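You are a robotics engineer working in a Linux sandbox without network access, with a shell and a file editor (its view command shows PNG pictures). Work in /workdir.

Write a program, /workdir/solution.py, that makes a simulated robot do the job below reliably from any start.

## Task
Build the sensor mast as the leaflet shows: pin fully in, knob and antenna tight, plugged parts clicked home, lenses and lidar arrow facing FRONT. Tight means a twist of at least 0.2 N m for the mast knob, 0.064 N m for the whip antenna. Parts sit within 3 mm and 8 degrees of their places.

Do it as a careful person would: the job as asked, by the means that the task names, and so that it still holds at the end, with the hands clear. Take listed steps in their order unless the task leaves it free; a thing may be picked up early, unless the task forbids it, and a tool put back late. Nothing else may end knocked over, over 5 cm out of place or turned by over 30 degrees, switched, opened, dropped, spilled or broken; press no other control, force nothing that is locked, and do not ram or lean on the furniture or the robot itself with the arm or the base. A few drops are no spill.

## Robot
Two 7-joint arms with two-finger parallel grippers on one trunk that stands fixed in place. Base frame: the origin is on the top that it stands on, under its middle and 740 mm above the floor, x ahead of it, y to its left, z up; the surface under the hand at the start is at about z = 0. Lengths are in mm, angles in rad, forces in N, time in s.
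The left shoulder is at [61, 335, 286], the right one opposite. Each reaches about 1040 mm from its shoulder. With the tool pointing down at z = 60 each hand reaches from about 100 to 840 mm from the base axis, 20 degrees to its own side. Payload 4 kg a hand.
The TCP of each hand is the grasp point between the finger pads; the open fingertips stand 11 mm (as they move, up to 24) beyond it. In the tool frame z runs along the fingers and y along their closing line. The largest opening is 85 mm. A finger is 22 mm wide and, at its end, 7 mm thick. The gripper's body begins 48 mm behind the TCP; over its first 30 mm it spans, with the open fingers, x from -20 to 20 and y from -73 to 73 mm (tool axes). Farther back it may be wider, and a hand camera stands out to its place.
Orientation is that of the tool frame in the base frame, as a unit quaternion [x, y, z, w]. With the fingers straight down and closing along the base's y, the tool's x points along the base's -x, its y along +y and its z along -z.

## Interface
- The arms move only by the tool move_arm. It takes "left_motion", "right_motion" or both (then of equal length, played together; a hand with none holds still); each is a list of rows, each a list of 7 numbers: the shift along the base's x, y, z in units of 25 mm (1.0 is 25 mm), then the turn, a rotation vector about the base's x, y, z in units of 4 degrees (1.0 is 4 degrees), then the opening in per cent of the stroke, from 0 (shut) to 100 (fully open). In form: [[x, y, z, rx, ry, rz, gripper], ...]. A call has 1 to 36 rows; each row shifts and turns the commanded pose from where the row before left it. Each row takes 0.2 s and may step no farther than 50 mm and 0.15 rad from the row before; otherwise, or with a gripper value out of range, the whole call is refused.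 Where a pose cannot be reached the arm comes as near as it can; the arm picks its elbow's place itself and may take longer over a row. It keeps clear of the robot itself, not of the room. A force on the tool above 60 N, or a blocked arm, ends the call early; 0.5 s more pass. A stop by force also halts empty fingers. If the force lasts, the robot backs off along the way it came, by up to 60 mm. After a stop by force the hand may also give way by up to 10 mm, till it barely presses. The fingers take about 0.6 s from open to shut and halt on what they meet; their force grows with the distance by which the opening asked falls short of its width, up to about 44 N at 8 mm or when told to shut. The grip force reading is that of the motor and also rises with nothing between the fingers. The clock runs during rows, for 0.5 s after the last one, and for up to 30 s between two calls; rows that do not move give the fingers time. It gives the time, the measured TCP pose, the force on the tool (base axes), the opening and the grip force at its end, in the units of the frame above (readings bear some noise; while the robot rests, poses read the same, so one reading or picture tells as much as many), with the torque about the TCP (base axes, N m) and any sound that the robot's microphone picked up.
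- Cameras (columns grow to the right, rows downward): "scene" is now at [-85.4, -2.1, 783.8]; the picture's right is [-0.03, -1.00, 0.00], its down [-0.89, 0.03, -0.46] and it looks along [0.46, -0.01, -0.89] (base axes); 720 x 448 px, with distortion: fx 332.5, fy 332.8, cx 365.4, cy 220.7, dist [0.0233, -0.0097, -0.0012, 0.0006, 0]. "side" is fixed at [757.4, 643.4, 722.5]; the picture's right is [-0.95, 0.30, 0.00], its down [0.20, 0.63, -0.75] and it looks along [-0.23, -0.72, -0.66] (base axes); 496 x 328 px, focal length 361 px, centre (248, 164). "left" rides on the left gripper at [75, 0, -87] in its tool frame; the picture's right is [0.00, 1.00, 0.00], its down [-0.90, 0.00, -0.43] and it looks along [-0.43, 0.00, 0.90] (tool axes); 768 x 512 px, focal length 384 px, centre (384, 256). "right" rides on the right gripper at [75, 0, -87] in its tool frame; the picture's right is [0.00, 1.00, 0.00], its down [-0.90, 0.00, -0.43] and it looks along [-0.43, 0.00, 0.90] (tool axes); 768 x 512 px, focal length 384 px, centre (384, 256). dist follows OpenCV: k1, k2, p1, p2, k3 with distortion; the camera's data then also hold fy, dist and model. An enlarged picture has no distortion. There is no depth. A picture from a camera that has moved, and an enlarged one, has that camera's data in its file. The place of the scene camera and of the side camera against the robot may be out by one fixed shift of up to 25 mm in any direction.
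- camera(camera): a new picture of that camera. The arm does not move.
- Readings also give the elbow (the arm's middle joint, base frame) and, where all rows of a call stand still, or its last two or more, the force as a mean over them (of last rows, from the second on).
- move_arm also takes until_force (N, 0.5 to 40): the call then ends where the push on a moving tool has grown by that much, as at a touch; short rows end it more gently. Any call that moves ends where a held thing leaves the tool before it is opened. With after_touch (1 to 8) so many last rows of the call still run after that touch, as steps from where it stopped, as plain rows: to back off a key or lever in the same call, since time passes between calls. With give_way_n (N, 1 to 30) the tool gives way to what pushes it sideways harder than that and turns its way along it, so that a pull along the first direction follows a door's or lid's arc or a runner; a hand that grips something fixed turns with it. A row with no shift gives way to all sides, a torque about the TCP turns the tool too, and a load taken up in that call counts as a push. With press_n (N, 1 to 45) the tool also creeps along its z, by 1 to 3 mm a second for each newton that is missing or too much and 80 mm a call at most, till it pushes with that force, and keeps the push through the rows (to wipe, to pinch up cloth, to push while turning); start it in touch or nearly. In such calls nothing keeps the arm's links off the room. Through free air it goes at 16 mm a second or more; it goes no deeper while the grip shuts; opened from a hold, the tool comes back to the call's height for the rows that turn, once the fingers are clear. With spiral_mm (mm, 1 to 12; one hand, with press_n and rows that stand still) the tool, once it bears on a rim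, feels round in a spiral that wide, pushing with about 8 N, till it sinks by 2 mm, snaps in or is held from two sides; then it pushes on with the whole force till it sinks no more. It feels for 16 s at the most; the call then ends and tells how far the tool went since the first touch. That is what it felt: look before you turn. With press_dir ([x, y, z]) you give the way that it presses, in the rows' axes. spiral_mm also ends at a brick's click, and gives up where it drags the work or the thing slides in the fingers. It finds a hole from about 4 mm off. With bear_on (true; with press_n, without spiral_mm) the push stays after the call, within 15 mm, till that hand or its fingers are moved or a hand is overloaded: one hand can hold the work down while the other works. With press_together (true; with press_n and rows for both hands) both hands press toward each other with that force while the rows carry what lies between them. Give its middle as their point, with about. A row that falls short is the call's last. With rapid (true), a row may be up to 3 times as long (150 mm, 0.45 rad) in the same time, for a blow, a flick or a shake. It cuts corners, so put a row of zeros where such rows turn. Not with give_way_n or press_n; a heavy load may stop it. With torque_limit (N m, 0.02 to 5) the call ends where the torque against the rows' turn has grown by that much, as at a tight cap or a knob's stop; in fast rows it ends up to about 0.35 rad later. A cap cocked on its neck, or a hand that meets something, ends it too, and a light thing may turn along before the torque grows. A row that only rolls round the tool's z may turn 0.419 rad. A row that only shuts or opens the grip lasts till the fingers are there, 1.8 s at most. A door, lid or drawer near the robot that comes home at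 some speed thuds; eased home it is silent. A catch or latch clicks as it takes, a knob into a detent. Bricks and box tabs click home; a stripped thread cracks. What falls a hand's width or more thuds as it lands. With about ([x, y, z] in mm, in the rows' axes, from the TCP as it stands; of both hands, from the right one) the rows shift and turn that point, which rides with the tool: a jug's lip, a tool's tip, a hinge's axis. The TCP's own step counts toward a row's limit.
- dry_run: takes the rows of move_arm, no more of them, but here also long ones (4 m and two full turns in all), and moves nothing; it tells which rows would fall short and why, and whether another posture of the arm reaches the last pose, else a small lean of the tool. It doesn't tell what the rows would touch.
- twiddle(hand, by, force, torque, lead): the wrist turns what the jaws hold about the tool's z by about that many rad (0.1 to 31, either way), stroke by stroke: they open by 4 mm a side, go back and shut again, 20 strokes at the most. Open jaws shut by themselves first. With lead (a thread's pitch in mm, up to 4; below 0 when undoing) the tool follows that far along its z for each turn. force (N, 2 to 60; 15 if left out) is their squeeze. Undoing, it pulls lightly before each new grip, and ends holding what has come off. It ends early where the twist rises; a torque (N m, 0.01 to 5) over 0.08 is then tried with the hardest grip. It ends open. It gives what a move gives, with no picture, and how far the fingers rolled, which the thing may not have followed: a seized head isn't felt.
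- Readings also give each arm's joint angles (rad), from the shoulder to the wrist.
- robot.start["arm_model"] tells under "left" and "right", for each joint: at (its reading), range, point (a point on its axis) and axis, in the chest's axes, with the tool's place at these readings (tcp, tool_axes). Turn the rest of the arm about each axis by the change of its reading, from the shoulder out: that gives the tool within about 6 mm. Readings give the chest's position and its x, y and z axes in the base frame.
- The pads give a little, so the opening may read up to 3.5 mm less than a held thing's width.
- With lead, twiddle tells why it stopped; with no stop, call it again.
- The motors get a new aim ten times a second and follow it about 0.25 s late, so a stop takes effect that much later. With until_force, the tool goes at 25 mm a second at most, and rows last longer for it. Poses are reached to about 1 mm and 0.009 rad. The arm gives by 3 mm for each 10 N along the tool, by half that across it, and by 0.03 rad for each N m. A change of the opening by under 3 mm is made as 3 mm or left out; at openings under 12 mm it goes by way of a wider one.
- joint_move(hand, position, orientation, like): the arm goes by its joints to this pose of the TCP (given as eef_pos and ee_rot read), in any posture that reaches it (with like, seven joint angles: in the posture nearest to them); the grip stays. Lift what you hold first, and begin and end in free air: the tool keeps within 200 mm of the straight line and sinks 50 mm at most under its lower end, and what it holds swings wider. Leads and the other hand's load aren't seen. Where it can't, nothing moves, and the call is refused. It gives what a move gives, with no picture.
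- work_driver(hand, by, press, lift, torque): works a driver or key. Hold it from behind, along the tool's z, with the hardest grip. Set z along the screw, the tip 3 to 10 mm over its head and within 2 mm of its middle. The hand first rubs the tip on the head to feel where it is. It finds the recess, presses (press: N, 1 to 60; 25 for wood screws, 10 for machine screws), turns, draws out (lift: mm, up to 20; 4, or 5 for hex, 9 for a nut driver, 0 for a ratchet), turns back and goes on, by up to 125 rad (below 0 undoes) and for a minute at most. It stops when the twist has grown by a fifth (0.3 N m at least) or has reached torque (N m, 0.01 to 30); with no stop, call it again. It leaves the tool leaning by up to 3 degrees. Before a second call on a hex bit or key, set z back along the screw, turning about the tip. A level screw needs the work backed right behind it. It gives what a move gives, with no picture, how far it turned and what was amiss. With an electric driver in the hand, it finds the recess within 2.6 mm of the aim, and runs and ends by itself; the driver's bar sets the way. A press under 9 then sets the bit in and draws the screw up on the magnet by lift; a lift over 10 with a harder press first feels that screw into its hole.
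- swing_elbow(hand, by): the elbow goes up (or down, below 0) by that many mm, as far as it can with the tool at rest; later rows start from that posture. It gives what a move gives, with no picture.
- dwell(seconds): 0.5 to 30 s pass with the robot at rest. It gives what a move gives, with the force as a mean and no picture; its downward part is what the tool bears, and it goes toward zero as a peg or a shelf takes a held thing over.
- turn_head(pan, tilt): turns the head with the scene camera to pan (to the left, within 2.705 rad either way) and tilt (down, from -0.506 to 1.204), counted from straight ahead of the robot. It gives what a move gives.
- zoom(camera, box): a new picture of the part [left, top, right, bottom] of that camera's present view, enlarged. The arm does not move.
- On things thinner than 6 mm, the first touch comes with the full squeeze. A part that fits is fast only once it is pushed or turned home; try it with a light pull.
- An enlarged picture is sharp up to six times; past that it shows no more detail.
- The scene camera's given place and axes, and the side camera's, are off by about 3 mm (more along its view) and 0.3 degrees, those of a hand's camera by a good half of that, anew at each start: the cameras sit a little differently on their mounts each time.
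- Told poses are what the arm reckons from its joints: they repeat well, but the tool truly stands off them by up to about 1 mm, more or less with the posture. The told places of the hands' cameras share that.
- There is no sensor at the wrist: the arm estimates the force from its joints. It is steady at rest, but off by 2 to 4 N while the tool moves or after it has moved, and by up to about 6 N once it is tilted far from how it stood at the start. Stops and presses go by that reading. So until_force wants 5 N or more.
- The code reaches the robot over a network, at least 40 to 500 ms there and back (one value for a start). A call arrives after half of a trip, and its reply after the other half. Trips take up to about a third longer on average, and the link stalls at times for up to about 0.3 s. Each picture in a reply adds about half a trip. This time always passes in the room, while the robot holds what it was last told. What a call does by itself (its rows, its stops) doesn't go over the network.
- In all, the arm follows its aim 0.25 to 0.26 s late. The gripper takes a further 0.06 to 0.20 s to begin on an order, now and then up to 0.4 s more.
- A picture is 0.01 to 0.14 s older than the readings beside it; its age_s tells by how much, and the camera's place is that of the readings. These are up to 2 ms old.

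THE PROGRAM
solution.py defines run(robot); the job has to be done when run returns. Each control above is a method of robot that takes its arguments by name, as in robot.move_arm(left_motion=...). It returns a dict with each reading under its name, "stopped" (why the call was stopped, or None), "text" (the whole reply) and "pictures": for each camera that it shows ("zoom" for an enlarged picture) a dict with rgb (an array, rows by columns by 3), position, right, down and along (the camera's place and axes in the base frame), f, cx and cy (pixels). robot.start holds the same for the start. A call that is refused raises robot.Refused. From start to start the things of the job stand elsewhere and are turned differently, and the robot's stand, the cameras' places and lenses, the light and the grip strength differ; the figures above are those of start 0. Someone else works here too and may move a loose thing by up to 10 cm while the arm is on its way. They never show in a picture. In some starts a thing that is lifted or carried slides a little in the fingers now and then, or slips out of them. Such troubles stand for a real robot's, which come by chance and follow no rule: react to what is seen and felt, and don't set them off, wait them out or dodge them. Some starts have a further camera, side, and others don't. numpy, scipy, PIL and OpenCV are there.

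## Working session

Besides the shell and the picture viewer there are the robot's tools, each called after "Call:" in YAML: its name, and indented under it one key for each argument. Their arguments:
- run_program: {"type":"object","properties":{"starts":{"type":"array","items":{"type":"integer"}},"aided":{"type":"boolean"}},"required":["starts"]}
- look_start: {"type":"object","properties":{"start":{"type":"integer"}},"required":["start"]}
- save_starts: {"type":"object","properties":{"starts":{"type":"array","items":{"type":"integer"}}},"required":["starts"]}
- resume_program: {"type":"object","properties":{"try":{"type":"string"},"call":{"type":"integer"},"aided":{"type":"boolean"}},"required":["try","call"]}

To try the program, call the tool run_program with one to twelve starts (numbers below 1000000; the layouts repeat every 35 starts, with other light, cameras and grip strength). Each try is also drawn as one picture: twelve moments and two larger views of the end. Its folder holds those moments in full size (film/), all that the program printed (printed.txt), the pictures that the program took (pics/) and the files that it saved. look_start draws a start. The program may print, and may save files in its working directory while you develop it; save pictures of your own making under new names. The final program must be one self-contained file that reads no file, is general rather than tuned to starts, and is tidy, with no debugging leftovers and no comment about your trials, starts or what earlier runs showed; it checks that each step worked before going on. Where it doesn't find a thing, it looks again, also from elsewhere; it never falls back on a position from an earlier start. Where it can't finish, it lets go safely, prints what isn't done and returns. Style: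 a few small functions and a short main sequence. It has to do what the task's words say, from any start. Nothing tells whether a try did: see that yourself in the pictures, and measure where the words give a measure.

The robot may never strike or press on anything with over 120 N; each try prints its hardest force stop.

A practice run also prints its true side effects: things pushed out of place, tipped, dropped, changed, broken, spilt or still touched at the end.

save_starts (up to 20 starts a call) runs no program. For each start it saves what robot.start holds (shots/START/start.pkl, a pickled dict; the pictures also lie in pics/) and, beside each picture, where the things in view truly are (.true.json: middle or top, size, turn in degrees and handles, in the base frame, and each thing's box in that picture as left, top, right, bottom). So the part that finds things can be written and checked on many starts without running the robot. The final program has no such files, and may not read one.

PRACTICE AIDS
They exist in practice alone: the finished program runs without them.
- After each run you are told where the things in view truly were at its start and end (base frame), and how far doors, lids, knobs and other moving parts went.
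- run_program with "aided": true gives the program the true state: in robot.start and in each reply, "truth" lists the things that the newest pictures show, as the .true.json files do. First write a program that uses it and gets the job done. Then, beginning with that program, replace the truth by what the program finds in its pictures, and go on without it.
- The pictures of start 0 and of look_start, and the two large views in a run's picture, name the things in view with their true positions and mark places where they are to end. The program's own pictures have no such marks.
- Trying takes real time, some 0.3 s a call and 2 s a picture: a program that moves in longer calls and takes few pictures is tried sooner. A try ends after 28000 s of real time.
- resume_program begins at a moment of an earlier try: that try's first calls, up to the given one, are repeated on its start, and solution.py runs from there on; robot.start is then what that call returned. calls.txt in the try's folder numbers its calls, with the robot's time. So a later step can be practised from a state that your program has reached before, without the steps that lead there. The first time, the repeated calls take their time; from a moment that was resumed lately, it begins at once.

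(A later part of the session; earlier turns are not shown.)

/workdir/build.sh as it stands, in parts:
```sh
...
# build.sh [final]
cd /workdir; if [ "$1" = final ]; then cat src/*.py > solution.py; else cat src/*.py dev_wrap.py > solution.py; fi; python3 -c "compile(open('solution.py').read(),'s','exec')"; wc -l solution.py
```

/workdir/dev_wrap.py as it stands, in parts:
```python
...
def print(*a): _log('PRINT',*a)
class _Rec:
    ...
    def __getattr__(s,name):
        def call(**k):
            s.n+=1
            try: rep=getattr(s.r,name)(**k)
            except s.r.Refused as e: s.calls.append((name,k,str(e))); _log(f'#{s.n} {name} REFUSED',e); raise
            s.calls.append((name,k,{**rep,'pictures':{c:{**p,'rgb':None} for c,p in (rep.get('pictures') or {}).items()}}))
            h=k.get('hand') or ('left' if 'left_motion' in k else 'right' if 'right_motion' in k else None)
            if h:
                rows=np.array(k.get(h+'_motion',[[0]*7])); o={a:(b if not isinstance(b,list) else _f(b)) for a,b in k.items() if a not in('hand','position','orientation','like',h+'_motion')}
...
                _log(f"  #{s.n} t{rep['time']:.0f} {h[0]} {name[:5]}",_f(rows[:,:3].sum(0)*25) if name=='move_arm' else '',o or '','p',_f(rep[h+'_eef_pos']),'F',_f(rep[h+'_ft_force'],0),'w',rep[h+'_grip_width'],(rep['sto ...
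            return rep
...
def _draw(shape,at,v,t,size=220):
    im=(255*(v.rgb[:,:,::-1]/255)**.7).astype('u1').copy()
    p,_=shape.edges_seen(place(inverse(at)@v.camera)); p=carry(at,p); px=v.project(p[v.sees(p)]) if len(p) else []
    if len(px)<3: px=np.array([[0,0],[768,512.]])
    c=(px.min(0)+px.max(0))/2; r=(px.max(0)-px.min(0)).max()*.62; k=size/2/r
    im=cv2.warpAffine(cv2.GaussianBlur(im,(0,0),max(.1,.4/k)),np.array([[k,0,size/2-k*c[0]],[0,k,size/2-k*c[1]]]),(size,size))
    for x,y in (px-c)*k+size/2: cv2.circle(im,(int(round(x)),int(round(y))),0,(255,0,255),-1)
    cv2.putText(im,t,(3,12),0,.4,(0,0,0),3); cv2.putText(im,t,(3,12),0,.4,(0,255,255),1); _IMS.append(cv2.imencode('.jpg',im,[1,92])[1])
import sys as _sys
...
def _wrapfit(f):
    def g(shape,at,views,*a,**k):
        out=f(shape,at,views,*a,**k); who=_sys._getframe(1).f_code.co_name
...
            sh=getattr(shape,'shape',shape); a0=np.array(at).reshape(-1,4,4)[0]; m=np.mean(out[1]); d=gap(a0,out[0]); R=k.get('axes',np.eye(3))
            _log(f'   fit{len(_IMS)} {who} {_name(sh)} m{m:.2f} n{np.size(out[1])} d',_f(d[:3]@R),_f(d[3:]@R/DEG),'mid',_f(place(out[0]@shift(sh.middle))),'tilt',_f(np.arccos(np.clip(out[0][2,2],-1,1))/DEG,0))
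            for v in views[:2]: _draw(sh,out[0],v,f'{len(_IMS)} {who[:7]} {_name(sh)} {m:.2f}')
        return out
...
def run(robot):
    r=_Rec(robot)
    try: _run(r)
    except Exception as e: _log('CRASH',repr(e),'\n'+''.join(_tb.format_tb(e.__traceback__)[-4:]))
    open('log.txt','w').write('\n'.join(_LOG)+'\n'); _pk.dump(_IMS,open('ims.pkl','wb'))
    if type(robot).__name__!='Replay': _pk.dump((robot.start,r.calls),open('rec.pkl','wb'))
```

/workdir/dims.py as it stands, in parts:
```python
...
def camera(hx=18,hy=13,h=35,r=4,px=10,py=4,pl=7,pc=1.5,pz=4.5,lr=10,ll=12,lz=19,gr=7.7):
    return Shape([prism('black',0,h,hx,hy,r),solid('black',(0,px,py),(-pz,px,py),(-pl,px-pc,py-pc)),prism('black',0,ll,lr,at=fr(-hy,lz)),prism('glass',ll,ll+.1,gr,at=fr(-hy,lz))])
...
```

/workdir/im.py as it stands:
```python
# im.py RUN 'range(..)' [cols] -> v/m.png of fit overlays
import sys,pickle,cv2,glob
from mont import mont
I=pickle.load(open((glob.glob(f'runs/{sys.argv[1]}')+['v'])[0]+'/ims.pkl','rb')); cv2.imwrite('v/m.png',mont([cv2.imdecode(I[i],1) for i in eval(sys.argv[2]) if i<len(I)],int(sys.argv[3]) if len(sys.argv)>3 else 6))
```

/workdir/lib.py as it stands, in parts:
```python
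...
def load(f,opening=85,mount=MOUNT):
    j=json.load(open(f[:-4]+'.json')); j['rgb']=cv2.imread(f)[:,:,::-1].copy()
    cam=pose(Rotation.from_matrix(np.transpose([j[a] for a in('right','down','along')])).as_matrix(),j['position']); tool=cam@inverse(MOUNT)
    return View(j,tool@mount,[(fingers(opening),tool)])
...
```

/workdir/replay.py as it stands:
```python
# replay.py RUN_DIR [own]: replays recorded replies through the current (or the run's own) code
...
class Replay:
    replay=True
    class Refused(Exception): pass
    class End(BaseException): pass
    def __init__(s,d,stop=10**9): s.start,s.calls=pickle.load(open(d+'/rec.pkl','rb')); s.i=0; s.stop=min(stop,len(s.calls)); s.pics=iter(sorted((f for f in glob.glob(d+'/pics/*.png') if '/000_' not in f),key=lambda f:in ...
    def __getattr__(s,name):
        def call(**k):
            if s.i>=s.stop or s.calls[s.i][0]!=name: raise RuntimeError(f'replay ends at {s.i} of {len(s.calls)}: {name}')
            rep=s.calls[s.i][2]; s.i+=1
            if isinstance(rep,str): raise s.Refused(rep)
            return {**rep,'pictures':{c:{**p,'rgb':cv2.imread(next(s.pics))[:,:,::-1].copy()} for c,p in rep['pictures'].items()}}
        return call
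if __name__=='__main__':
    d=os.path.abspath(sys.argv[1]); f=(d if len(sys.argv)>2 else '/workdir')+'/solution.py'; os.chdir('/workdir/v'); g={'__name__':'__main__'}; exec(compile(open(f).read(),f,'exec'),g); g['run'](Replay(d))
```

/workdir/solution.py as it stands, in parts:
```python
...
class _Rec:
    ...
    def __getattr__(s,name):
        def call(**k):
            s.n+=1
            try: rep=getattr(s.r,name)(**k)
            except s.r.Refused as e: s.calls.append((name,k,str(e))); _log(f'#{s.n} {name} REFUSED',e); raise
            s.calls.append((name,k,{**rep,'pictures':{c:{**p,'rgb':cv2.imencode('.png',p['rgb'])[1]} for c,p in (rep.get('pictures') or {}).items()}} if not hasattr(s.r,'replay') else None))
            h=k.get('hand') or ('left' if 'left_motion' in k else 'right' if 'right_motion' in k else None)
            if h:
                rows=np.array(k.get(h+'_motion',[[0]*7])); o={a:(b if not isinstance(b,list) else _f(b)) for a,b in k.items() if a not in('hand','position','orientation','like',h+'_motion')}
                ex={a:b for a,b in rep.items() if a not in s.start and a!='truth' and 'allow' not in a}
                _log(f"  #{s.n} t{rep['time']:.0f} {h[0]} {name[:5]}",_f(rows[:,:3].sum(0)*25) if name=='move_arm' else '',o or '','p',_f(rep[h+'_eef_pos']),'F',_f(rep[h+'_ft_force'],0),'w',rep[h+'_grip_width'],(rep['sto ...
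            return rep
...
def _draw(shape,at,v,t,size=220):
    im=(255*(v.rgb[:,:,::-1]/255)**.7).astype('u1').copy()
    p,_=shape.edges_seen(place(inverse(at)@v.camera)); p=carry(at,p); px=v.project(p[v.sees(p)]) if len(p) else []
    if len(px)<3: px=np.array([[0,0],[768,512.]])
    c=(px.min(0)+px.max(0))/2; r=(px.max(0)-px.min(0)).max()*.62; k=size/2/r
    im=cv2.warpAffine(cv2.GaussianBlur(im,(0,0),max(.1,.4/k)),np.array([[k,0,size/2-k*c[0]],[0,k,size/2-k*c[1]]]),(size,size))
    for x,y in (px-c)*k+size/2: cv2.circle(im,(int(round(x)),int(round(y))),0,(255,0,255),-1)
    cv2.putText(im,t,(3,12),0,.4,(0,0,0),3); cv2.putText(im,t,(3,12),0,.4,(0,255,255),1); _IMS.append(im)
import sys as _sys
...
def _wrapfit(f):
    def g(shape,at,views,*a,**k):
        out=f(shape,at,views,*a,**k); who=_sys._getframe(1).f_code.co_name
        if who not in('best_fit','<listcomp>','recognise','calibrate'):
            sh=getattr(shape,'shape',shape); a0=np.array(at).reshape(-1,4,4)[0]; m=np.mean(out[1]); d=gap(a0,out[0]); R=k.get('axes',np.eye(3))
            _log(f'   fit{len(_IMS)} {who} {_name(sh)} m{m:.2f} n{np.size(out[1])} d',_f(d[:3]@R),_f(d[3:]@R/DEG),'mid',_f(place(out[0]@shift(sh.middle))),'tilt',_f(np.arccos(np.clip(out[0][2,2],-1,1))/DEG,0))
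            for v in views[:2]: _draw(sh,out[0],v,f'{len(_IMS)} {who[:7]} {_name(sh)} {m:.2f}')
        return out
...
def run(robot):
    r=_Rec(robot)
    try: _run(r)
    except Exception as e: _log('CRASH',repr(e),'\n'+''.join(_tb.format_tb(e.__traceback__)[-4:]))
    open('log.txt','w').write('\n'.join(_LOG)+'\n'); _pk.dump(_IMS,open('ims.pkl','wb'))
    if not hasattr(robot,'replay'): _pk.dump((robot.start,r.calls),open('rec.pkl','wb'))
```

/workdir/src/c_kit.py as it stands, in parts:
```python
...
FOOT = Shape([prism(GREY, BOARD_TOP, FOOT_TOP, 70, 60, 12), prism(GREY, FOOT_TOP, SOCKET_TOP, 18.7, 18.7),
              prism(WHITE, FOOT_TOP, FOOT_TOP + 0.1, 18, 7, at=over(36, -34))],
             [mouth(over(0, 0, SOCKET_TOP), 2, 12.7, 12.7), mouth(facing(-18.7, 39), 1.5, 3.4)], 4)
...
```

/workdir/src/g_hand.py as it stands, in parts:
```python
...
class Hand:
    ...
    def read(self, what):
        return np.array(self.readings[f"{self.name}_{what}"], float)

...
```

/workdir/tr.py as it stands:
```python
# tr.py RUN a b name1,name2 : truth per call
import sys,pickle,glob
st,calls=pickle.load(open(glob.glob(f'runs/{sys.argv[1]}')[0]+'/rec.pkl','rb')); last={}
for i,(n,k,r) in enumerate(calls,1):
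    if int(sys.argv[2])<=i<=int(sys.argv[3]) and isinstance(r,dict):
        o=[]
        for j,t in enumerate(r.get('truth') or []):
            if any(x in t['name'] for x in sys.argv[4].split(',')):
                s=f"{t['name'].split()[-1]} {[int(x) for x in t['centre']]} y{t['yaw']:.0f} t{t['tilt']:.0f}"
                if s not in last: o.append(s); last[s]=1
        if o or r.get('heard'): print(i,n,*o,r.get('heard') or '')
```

```bash
cd /workdir && python3 - <<'E'
s=open('dev_wrap.py').read()
s=s.replace("""{**rep,'pictures':{c:{**p,'rgb':cv2.imencode('.png',p['rgb'])[1]} for c,p in (rep.get('pictures') or {}).items()}} if not hasattr(s.r,'replay') else None))""","""{**rep,'pictures':{c:{**p,'rgb':None} for c,p in (rep.get('pictures') or {}).items()}}))""")
s=s.replace("if not hasattr(robot,'replay'): _pk","if type(robot).__name__!='Replay': _pk")
s=s.replace("ex={a:b for a,b in rep.items() if a not in s.start and a!='truth' and 'allow' not in a}","ex={a.replace(h+'_mean force','M'):b for a,b in rep.items() if a not in s.start and a!='truth' and 'allow' not in a and not a.startswith('stopped') and ('mean force' not in a or h in a)}")
s=s.replace("(rep['stopped'] or '')[:150]","(rep['stopped'] or '').split('; the comm')[0].replace('the force on the tool changed by as much as was asked','touch')[:150]")
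s=s.replace("_IMS.append(im)","_IMS.append(cv2.imencode('.jpg',im,[1,92])[1])")
s=s.replace("if who not in('best_fit','<listcomp>','recognise','calibrate'):","if who not in('best_fit','<listcomp>','recognise','calibrate','locate'):")
open('dev_wrap.py','w').write(s)
s=open('replay.py').read()
s=s.replace("import sys,os,pickle,cv2,numpy as np","import sys,os,glob,pickle,cv2,numpy as np")
s=s.replace("s.stop=min(stop,len(s.calls))","s.stop=min(stop,len(s.calls)); s.pics=iter(sorted((f for f in glob.glob(d+'/pics/*.png') if '/000_' not in f),key=lambda f:int(os.path.basename(f).split('_')[0])))")
s=s.replace("cv2.imdecode(p['rgb'],1)","cv2.imread(next(s.pics))[:,:,::-1].copy()")
open('replay.py','w').write(s)
s=open('im.py').read()
s=s.replace("[I[i] for i in","[cv2.imdecode(I[i],1) for i in")
open('im.py','w').write(s)
E
sed -n 60,120p dims.py; python3 - <<'E'
import json,glob
o={}
for f in glob.glob('/workdir/shots/1/pics/*.true.json'):
    t=json.load(open(f))
    for x in (t if isinstance(t,list) else t['things']): o[x['name']]={k:v for k,v in x.items() if k not in('box','name')}
for k,v in o.items(): print(k,v)
E
```

```text
    'antenna':lambda:[(g4(6),up([505,190,47]))]+held((42,),'left',44,(0,)),
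    'pin':lambda:[(g4(0),[mid(S,[591,20,28],turn(Y,90))]),([v5(13),v5(11)],[mid(S,[641,-30,28],turn(Y,90))])],
    'mast':lambda:[([v5(7),v5(8)],up([645,-285,66]))]+held((25,26,27),'right',81,(0,)),
    'foot':lambda:[([v5(4),v5(5),v5(6)],up([545,-150,36])),(g4(21),up([495,-100,36]))],
    'deck':lambda:[([v5(i) for i in range(4)],up([467,-388,30]))]+held((21,22,23),'right',27)}[n]()
if __name__=='__main__':
  import inspect
  ims=[]
  for n in sys.argv[1:]:
    f=globals()[n]; P={k:v.default for k,v in inspect.signature(f).parameters.items()}; S=f()
    obs=[]
    for views,inits in data(n,S):
        T,m=max((fit(S,T,views,3) for T in inits),key=lambda r:r[1])
        for v in views:
            ax=v.camera[:3,:3]
            obs.append([v,max((fit(S,nudge(T,np.r_[ax@[dx,dy,0],0,0,0]),[v],1.2,(3,3,.2,.01,.01,.01),ax) for dx in(-2.5,0,2.5) for dy in(-2.5,0,2.5)),key=lambda r:r[1])[0]])
    def score(S,reach): 
        m=np.concatenate([edge_pull(S,T,v,reach)[2] for v,T in obs]); return (m-.3).sum()
    for steps,reach in((np.arange(-2,2.1,.5),.4),(np.arange(-.8,.81,.2),.25),(np.arange(-.3,.31,.1),.2)):
        for k in P:
            P[k]=round(float(max((P[k]+d for d in steps if abs(P[k]+d)>.25 and (P[k]+d)*P[k]>0),key=lambda x:score(f(**{**P,k:x}),reach))),2)
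        S=f(**P)
        for o in obs: o[1]=fit(S,o[1],[o[0]],.6,(3,3,.1,.01,.01,.01),o[0].camera[:3,:3])[0]
    print(n,P,np.array([edge_pull(S,T,v,.25)[2].mean() for v,T in obs]),flush=True)
    ims+=[draw(S,T,v) for v,T in obs[1:][:4]]
  cv2.imwrite(f'v/d_{sys.argv[1]}.png',mont(ims,4))
square mast {'centre': [695.0, -335.0, 66.0], 'size': [25.0, 25.0, 110.0], 'yaw': 90.0, 'tilt': 0, 'foot_top_z': [11.0, 121.0]}
lock pin {'centre': [691.0, -80.0, 28.0], 'size': [17.0, 17.0, 63.0], 'yaw': 90.0, 'tilt': 90, 'foot_top_z': [19.0, 36.0]}
sensor deck {'centre': [517.0, -438.0, 30.0], 'size': [212.0, 120.0, 30.0], 'yaw': 90.0, 'tilt': 0, 'foot_top_z': [15.0, 45.0]}
mast lidar {'centre': [515.0, -25.0, 38.0], 'size': [48.0, 48.0, 50.0], 'yaw': 90.0, 'tilt': 0, 'foot_top_z': [14.0, 63.0]}
mast knob {'centre': [630.0, -335.0, 23.0], 'size': [29.0, 29.0, 24.0], 'yaw': 90.0, 'tilt': 0, 'foot_top_z': [11.0, 35.0]}
whip antenna {'centre': [605.0, 90.0, 47.0], 'size': [17.0, 17.0, 72.0], 'yaw': 90.0, 'tilt': 0, 'foot_top_z': [11.0, 83.0]}
mast camera {'centre': [744.0, 187.0, 21.0], 'size': [36.0, 39.0, 42.0], 'yaw': -79.0, 'tilt': 0, 'foot_top_z': [0.0, 42.0]}
head lamp {'centre': [646.0, -20.0, 22.0], 'size': [22.0, 25.0, 36.0], 'yaw': 134.0, 'tilt': 90, 'foot_top_z': [11.0, 33.0]}
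position receiver {'centre': [621.0, 136.0, 24.0], 'size': [42.0, 42.0, 26.0], 'yaw': 173.0, 'tilt': 0, 'foot_top_z': [11.0, 37.0]}
status beacon {'centre': [459.0, 126.0, 22.0], 'size': [23.0, 23.0, 48.0], 'yaw': 55.0, 'tilt': 91, 'foot_top_z': [10.0, 34.0]}
mast leaflet {'centre': [289.0, -239.0, 133.0], 'size': [420.0, 193.0, 265.0], 'yaw': 92.0, 'tilt': 0, 'foot_top_z': [0.0, 265.0]}
mast foot {'centre': [595.0, -200.0, 36.0], 'size': [140.0, 120.0, 50.0], 'yaw': 90.0, 'tilt': 0, 'foot_top_z': [11.0, 61.0]}
mast kit board {'centre': [600.0, -200.0, 15.0], 'size': [720.0, 320.0, 29.0], 'yaw': 90.0, 'tilt': 0, 'foot_top_z': [0.0, 29.0]}
duster {'centre': [456.0, -689.0, 17.0], 'corners': [[382.0, -605.0, 17.0], [354.0, -732.0, 3.0], [579.0, -776.0, 5.0], [512.0, -596.0, 11.0]], 'top_z': 57.0, 'own_corners': [[428.0, -722.0, 1.0], [393.0, -599.0, 4.0], [422.0, -599.0, 1.0], [561.0, -733.0, 2.0]], 'lies_open': 0.33}
```

```bash
cd /workdir && cat > solution.py <<'E'
import numpy as np
def run(robot):
    L=[]
    def mv(d,rest=3,g=0,**k):
        r=robot.move_arm(right_motion=[[*(np.array(d)/25),0,0,0,g]]+[[0]*6+[g]]*rest,**k)
        T={t['name']:t for t in r['truth']}
        L.append(f"{r['right_eef_pos']} {r.get('right_mean force')} {r.get('heard','')} {r['stopped'] or ''} "+' '.join(f"{T[n]['centre']} t{T[n]['tilt']}" for n in('lock pin','mast foot') if n in T))
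    mv([-12,0.2,7.8])
    for i in range(27): mv([-2,0,0])
    robot.camera(camera='right')
    for i in range(4): mv([2,0,0])
    open('log.txt','w').write('\n'.join(L)+'\n')
E
```

```text
(no output)
```

Call:
resume_program:
  try: "009_start0"
  call: 58
  aided: true

```text
start 0: the program ran to its end; ended at 174 s after 33 calls; force stops 0; side effects: mast pin is still touched; picture: runs/010_start0/film.png
truly, at the start (base frame, mm): square mast middle [595.0, -235.0, 66.0], turned 90.0 degrees; lock pin middle [591.0, 20.0, 28.0], turned 90.0 degrees; sensor deck middle [417.0, -338.0, 30.0], turned 90.0 degrees; mast lidar middle [430.0, 44.0, 36.0], turned 172.0 degrees; mast knob middle [530.0, -235.0, 23.0], turned 90.0 degrees; whip antenna middle [505.0, 190.0, 47.0], turned 90.0 degrees; mast camera middle [626.0, -447.0, 26.0], turned 37.0 degrees; mast camera middle [427.0, 300.0, 20.0], turned 12.0 degrees; head lamp middle [639.0, -376.0, 22.0], turned -129.0 degrees; head lamp middle [595.0, 274.0, 14.0], turned 79.0 degrees; position receiver middle [557.0, 133.0, 24.0], turned 74.0 degrees; status beacon middle [629.0, 159.0, 22.0], turned 144.0 degrees; mast foot middle [495.0, -100.0, 36.0], turned 90.0 degrees; mast kit board middle [500.0, -100.0, 15.0], turned 90.0 degrees; mast leaflet middle [194.0, -12.0, 133.0], turned 100.0 degrees; duster middle [356.0, -589.0, 17.0], its own corners [[328.0, -622.0, 1.0], [293.0, -499.0, 4.0], [322.0, -499.0, 1.0], [461.0, -633.0, 2.0]], 33% lying open
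truly, at the end (base frame, mm): square mast middle [495.0, -100.0, 81.0], turned 90.0 degrees; lock pin middle [508.0, -100.0, 42.0], turned 90.0 degrees; sensor deck middle [417.0, -338.0, 30.0], turned 90.0 degrees; mast lidar middle [430.0, 44.0, 36.0], turned 172.0 degrees; mast knob middle [530.0, -235.0, 23.0], turned 90.0 degrees; whip antenna middle [505.0, 190.0, 47.0], turned 90.0 degrees; mast camera middle [626.0, -447.0, 26.0], turned 37.0 degrees; mast camera middle [427.0, 300.0, 20.0], turned 12.0 degrees; head lamp middle [639.0, -376.0, 22.0], turned -130.0 degrees; head lamp middle [595.0, 274.0, 14.0], turned 80.0 degrees; position receiver middle [557.0, 133.0, 24.0], turned 74.0 degrees; status beacon middle [629.0, 159.0, 22.0], turned 144.0 degrees; mast foot middle [495.0, -100.0, 36.0], turned 90.0 degrees; mast kit board middle [500.0, -100.0, 15.0], turned 90.0 degrees; mast leaflet middle [194.0, -12.0, 133.0], turned 100.0 degrees
```

```bash
cd /workdir && cat runs/010*/log.txt; cat t1.py | head -40
```

```text
[582.8, -100.6, 61.7] [0.7, -0.54, 0.16]   [554.0, -100.0, 42.0] t90 [495.0, -100.0, 36.0] t0
[581.3, -100.7, 61.4] [2.17, 0.18, 0.71]   [553.0, -101.0, 42.0] t90 [495.0, -100.0, 36.0] t0
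[579.2, -100.8, 61.4] [1.52, -0.36, -0.04]   [551.0, -100.0, 42.0] t90 [495.0, -100.0, 36.0] t0
[577.0, -100.7, 61.5] [0.57, -0.16, -0.11]   [548.0, -101.0, 42.0] t90 [495.0, -100.0, 36.0] t0
[575.0, -100.7, 61.4] [1.17, -0.33, 0.6]   [546.0, -100.0, 42.0] t90 [495.0, -100.0, 36.0] t0
[573.0, -100.4, 61.4] [1.16, -1.55, 1.26]   [544.0, -100.0, 42.0] t90 [495.0, -100.0, 36.0] t0
[571.0, -100.4, 61.2] [0.92, -1.08, -0.22]   [542.0, -100.0, 42.0] t90 [495.0, -100.0, 36.0] t0
[568.9, -100.5, 61.1] [1.27, -1.55, 1.31]   [540.0, -100.0, 42.0] t90 [495.0, -100.0, 36.0] t0
[567.0, -100.3, 61.9] [0.25, -0.67, -0.42]   [538.0, -100.0, 42.0] t90 [495.0, -100.0, 36.0] t0
[565.0, -100.4, 61.6] [1.08, -1.39, 0.08]   [536.0, -100.0, 42.0] t90 [495.0, -100.0, 36.0] t0
[563.1, -100.3, 61.7] [1.41, -0.87, 0.66]   [534.0, -100.0, 42.0] t90 [495.0, -100.0, 36.0] t0
[561.1, -100.1, 61.6] [1.38, -1.03, 0.54]   [532.0, -100.0, 42.0] t90 [495.0, -100.0, 36.0] t0
[559.1, -100.1, 61.5] [0.95, -1.79, -0.01]   [530.0, -100.0, 42.0] t90 [495.0, -100.0, 36.0] t0
[557.1, -100.2, 61.8] [0.71, -1.59, 0.3]   [528.0, -100.0, 42.0] t90 [495.0, -100.0, 36.0] t0
[555.2, -100.4, 61.7] [0.96, -0.67, 0.48]   [526.0, -100.0, 42.0] t90 [495.0, -100.0, 36.0] t0
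[552.9, -100.3, 61.4] [0.45, -0.89, 1.0]   [524.0, -100.0, 42.0] t90 [495.0, -100.0, 36.0] t0
[551.3, -100.2, 61.4] [1.03, -2.0, -0.02]   [522.0, -100.0, 42.0] t90 [495.0, -100.0, 36.0] t0
[549.2, -100.3, 61.2] [2.32, -0.41, 0.6]   [520.0, -100.0, 42.0] t90 [495.0, -100.0, 36.0] t0
[546.9, -100.4, 61.7] [1.31, -1.27, 0.01]   [518.0, -100.0, 42.0] t90 [495.0, -100.0, 36.0] t0
[545.2, -100.1, 61.7] [0.99, -0.99, 1.52]   [516.0, -100.0, 42.0] t90 [495.0, -100.0, 36.0] t0
[543.3, -100.1, 61.5] [1.52, -1.23, 0.78]   [514.0, -100.0, 42.0] t90 [495.0, -100.0, 36.0] t0
[540.8, -100.3, 61.6] [0.76, -1.39, 0.27]   [512.0, -100.0, 42.0] t90 [495.0, -100.0, 36.0] t0
[539.1, -100.3, 61.6] [1.51, -0.55, 0.62]   [510.0, -100.0, 42.0] t90 [495.0, -100.0, 36.0] t0
[536.7, -100.3, 61.6] [1.94, -0.71, 0.44]   [508.0, -100.0, 42.0] t90 [495.0, -100.0, 36.0] t0
[534.7, -100.2, 61.5] [1.27, -1.1, 1.92]   [506.0, -100.0, 42.0] t91 [495.0, -100.0, 36.0] t0
[533.2, -100.3, 61.0] [1.54, -0.28, 1.66]   [504.0, -100.0, 42.0] t91 [495.0, -100.0, 36.0] t0
[531.2, -100.3, 61.7] [2.57, -1.24, 0.15]   [503.0, -100.0, 42.0] t90 [495.0, -100.0, 36.0] t0
[531.1, -100.3, 61.9] [5.76, -1.02, -0.25]   [503.0, -100.0, 42.0] t90 [495.0, -100.0, 36.0] t0
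[531.2, -100.3, 61.7] [3.16, -0.62, 0.39]   [503.0, -100.0, 42.0] t90 [495.0, -100.0, 36.0] t0
[533.1, -100.3, 61.6] [0.89, -1.09, -0.3]   [504.0, -100.0, 42.0] t91 [495.0, -100.0, 36.0] t0
[535.2, -100.4, 61.5] [-0.78, -0.29, 1.25]   [506.0, -100.0, 42.0] t91 [495.0, -100.0, 36.0] t0
[536.8, -100.5, 61.5] [-0.98, -0.98, 1.45]   [508.0, -100.0, 42.0] t91 [495.0, -100.0, 36.0] t0
from lib import *
# close views -> list of (start, truth thing, [views])
def cases():
    for d in sorted(glob.glob('runs/00[67]_*')):
        s=int(d.split('start')[1]); T=[t for t in truth_of(s) if t['name'] in NAMES or 'foot' in t['name']]
        fs=sorted(glob.glob(d+'/pics/*_zoom.png'))
        for a,b in zip(fs,fs[1:]):
            js=[json.load(open(f[:-4]+'.json')) for f in(a,b)]
            def tgt(j):
                R=np.array([j[k] for k in('right','down','along')]); l=(np.array([t['centre'] for t in T])-j['position'])@R.T
                return int(np.argmin(length(l[:,:2]/l[:,2:]*j['f']+[j['cx']-384,j['cy']-256])))
            if tgt(js[0])==tgt(js[1]): yield s,T[tgt(js[0])],(a,b)
if __name__=='__main__':
    out=[];rk={};ims={}
    for s,t,fs in cases():
        if t['name'] not in NAMES or (len(sys.argv)>1 and NAMES[t['name']] not in sys.argv[1:]): continue
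        k=KINDS[NAMES[t['name']]]; vs=[load(f) for f in fs]; t0=time.time()
        at,m=recognise(k,np.array(t['centre'])+np.random.randn(3)*4,vs); t1=time.time(); sh=paint_share(k.shape,at,vs)
        out.append((s,t,fs,k.name,at,m,sh))
        ims.setdefault(k.name,[]).append(label(np.hstack([draw(k.shape,at,v,180) for v in vs]),f'{s} m{m:.2f} s{sh:.2f} t{t.get("tilt",0)}/{np.degrees(np.arccos(at[2,2])):.0f}'))
    print(t1-t0,time.time()-t1)
    if len(sys.argv)==1: pickle.dump(out,open('v/close.pkl','wb'))
    for n,i in ims.items():
        cv2.imwrite(f'v/c_{n}.png',mont(i,4)); print(n,[int(np.degrees(np.arccos(o[4][2,2]))-o[1]['tilt']) for o in out if o[3]==n],np.array([[o[5],o[6]] for o in out if o[3]==n]).T)
```

```bash
cd /workdir; cat runs/009_start0/pics/027_zoom.json; ls runs/006_start*/pics | head -50 | tr '\n' ' '; ls runs; python3 -c "
import pickle,collections
o=pickle.load(open('/workdir/v/close.pkl','rb')); print(collections.Counter(x[3] for x in o)); print(o[0][:4])"; cat dev_collect.py | head -50
```

```text
{"position": [575.6, -174.9, 308.7], "right": [0.2612, -0.9051, -0.3355], "down": [-0.9243, -0.3347, 0.1834], "along": [-0.2782, 0.2623, -0.924], "f": 795.7, "cx": 383.4, "cy": 264.9, "age_s": 0.125}runs/006_start0/pics: 000_left.json 000_left.png 000_right.json 000_right.png 000_scene.json 000_scene.png 000_side.json 000_side.png 003_right.json 003_right.png 004_left.json 004_left.png 008_zoom.json 008_zoom.png 011_zoom.json 011_zoom.png 013_zoom.json 013_zoom.png 016_zoom.json 016_zoom.png 018_zoom.json 018_zoom.png 021_zoom.json 021_zoom.png 023_zoom.json 023_zoom.png 026_zoom.json 026_zoom.png 028_zoom.json 028_zoom.png 031_zoom.json 031_zoom.png 033_zoom.json 033_zoom.png 036_zoom.json 036_zoom.png 038_zoom.json 038_zoom.png 041_zoom.json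 041_zoom.png 045_zoom.json 045_zoom.png 047_zoom.json 047_zoom.png 050_zoom.json 050_zoom.png 052_zoom.json 052_zoom.png 055_zoom.json 003_start6
004_start0
005_start20
006_start0
006_start10
006_start7
006_start8
007_start1
007_start12
007_start15
007_start17
007_start22
007_start24
007_start27
007_start3
007_start30
007_start31
007_start33
007_start34
008_start0
009_start0
009_start1
009_start2
010_start0
Counter({'camera': 13, 'lamp': 13, 'receiver': 10, 'antenna': 8, 'beacon': 8, 'pin': 7, 'lidar': 6, 'mast': 4, 'deck': 4, 'knob': 4})
(0, {'name': 'lock pin', 'centre': [591.0, 20.0, 28.0], 'size': [17.0, 17.0, 63.0], 'yaw': 90.0, 'tilt': 90, 'foot_top_z': [19.0, 36.0], 'box': [309, 271, 326, 326]}, ('runs/006_start0/pics/008_zoom.png', 'runs/006_start0/pics/011_zoom.png'), 'pin')
import pickle,time
def run(robot):
    rd=dict(robot.start); L,R=Hand(robot,'left',rd),Hand(robot,'right',rd); other={L:R,R:L}
    truth=list(robot.start['truth']); out=[]
    def snap(h,tag,*a):
        v=h.look((),*a); out.append((tag,h.name,dict(rgb=v.rgb,f=v.focal,cx=v.centre[0]+.5,cy=v.centre[1]+.5),v,h.angles,other[h].angles)); return v
    def go(h,p,d,s,obs):
        obs=obs+other[h].body()
        for q in itertools.islice(viewpoints(h,np.array(p,float),d,s,obs),4):
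            try: travel(h,q,obs); return True
            except Trouble as e: print(e)
        print('no view',p)
    get=lambda n:[t for t in truth if t['name']==n][0]
    kit=over(*get('mast foot')['centre'][:2])@turn(Z,get('mast foot')['yaw']); leaf=over(*get('mast leaflet')['centre'][:2])@turn(Z,get('mast leaflet')['yaw'])
    slab=[(Shape([prism(0,0,280,1500,1500)],spacing=900),np.eye(4)),(TRUNK,np.eye(4))]
    for h in(L,R): h.glide([0,0,400-h.tool[2,3]],40)
    for h,y in((R,-260),(L,230)):
        go(h,[500,y,0],540,cone(0,15),slab); h.calibrate([snap(h,'over')])
    def park(h):
        sg=np.sign(h.shoulder[1]); q,_=h.chain.postures(np.array([over(380,sg*570,430)@turn(Z,y)@turn(Y,180) for y in range(0,360,30)]))
        travel(h,q[np.argmin(h.chain.strain(q)+.3*np.abs(q-h.angles).max(1))],obs+other[h].body())
    obs=[(TRUNK,np.eye(4)),(LEAFLET,leaf),(BOARD,kit),(FOOT,kit),(MAST,kit@over(-135,-100,11)),(ANTENNA,kit@over(290,-10,11))]
    near=lambda p:min((L,R),key=lambda h:abs(length((p-h.shoulder)[:2])-430))
    for h in(L,R):
        park(other[h])
        for x,y in((330,-20),(120,40),(-120,40),(-330,-20)):
            p=place(kit@over(x,y))
            if near(p) is h and go(h,p,520,cone(0,15),slab): snap(h,'survey')
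        p=place(kit@over(0,230,100))
        if near(place(kit)) is h and go(h,p,520,np.array([kit[:3,:3]@unit(np.array([x,.55,-1])) for x in(-.3,0,.3)]),slab): snap(h,'leaf')
        for i,t in enumerate(truth):
            if t['name'] in('duster','mast leaflet','mast kit board'): continue
            p=np.array(t['centre'])
            if near(p) is not h: continue
            s=open_sights(p,cone(22,32),obs)
            for k in range(2):
                if go(h,p,330 if 'deck' in t['name'] else 260,s,obs):
                    v=snap(h,i,p,max(t['size'])+55); d=unit(p-place(v.camera)); s=s[s@d<np.cos(30*DEG)]
    pickle.dump((truth,[(a,b,c,v.camera,v.screens[0][1],q,q2) for a,b,c,v,q,q2 in out]),open('views.pkl','wb'))
    print(time.process_time())
```

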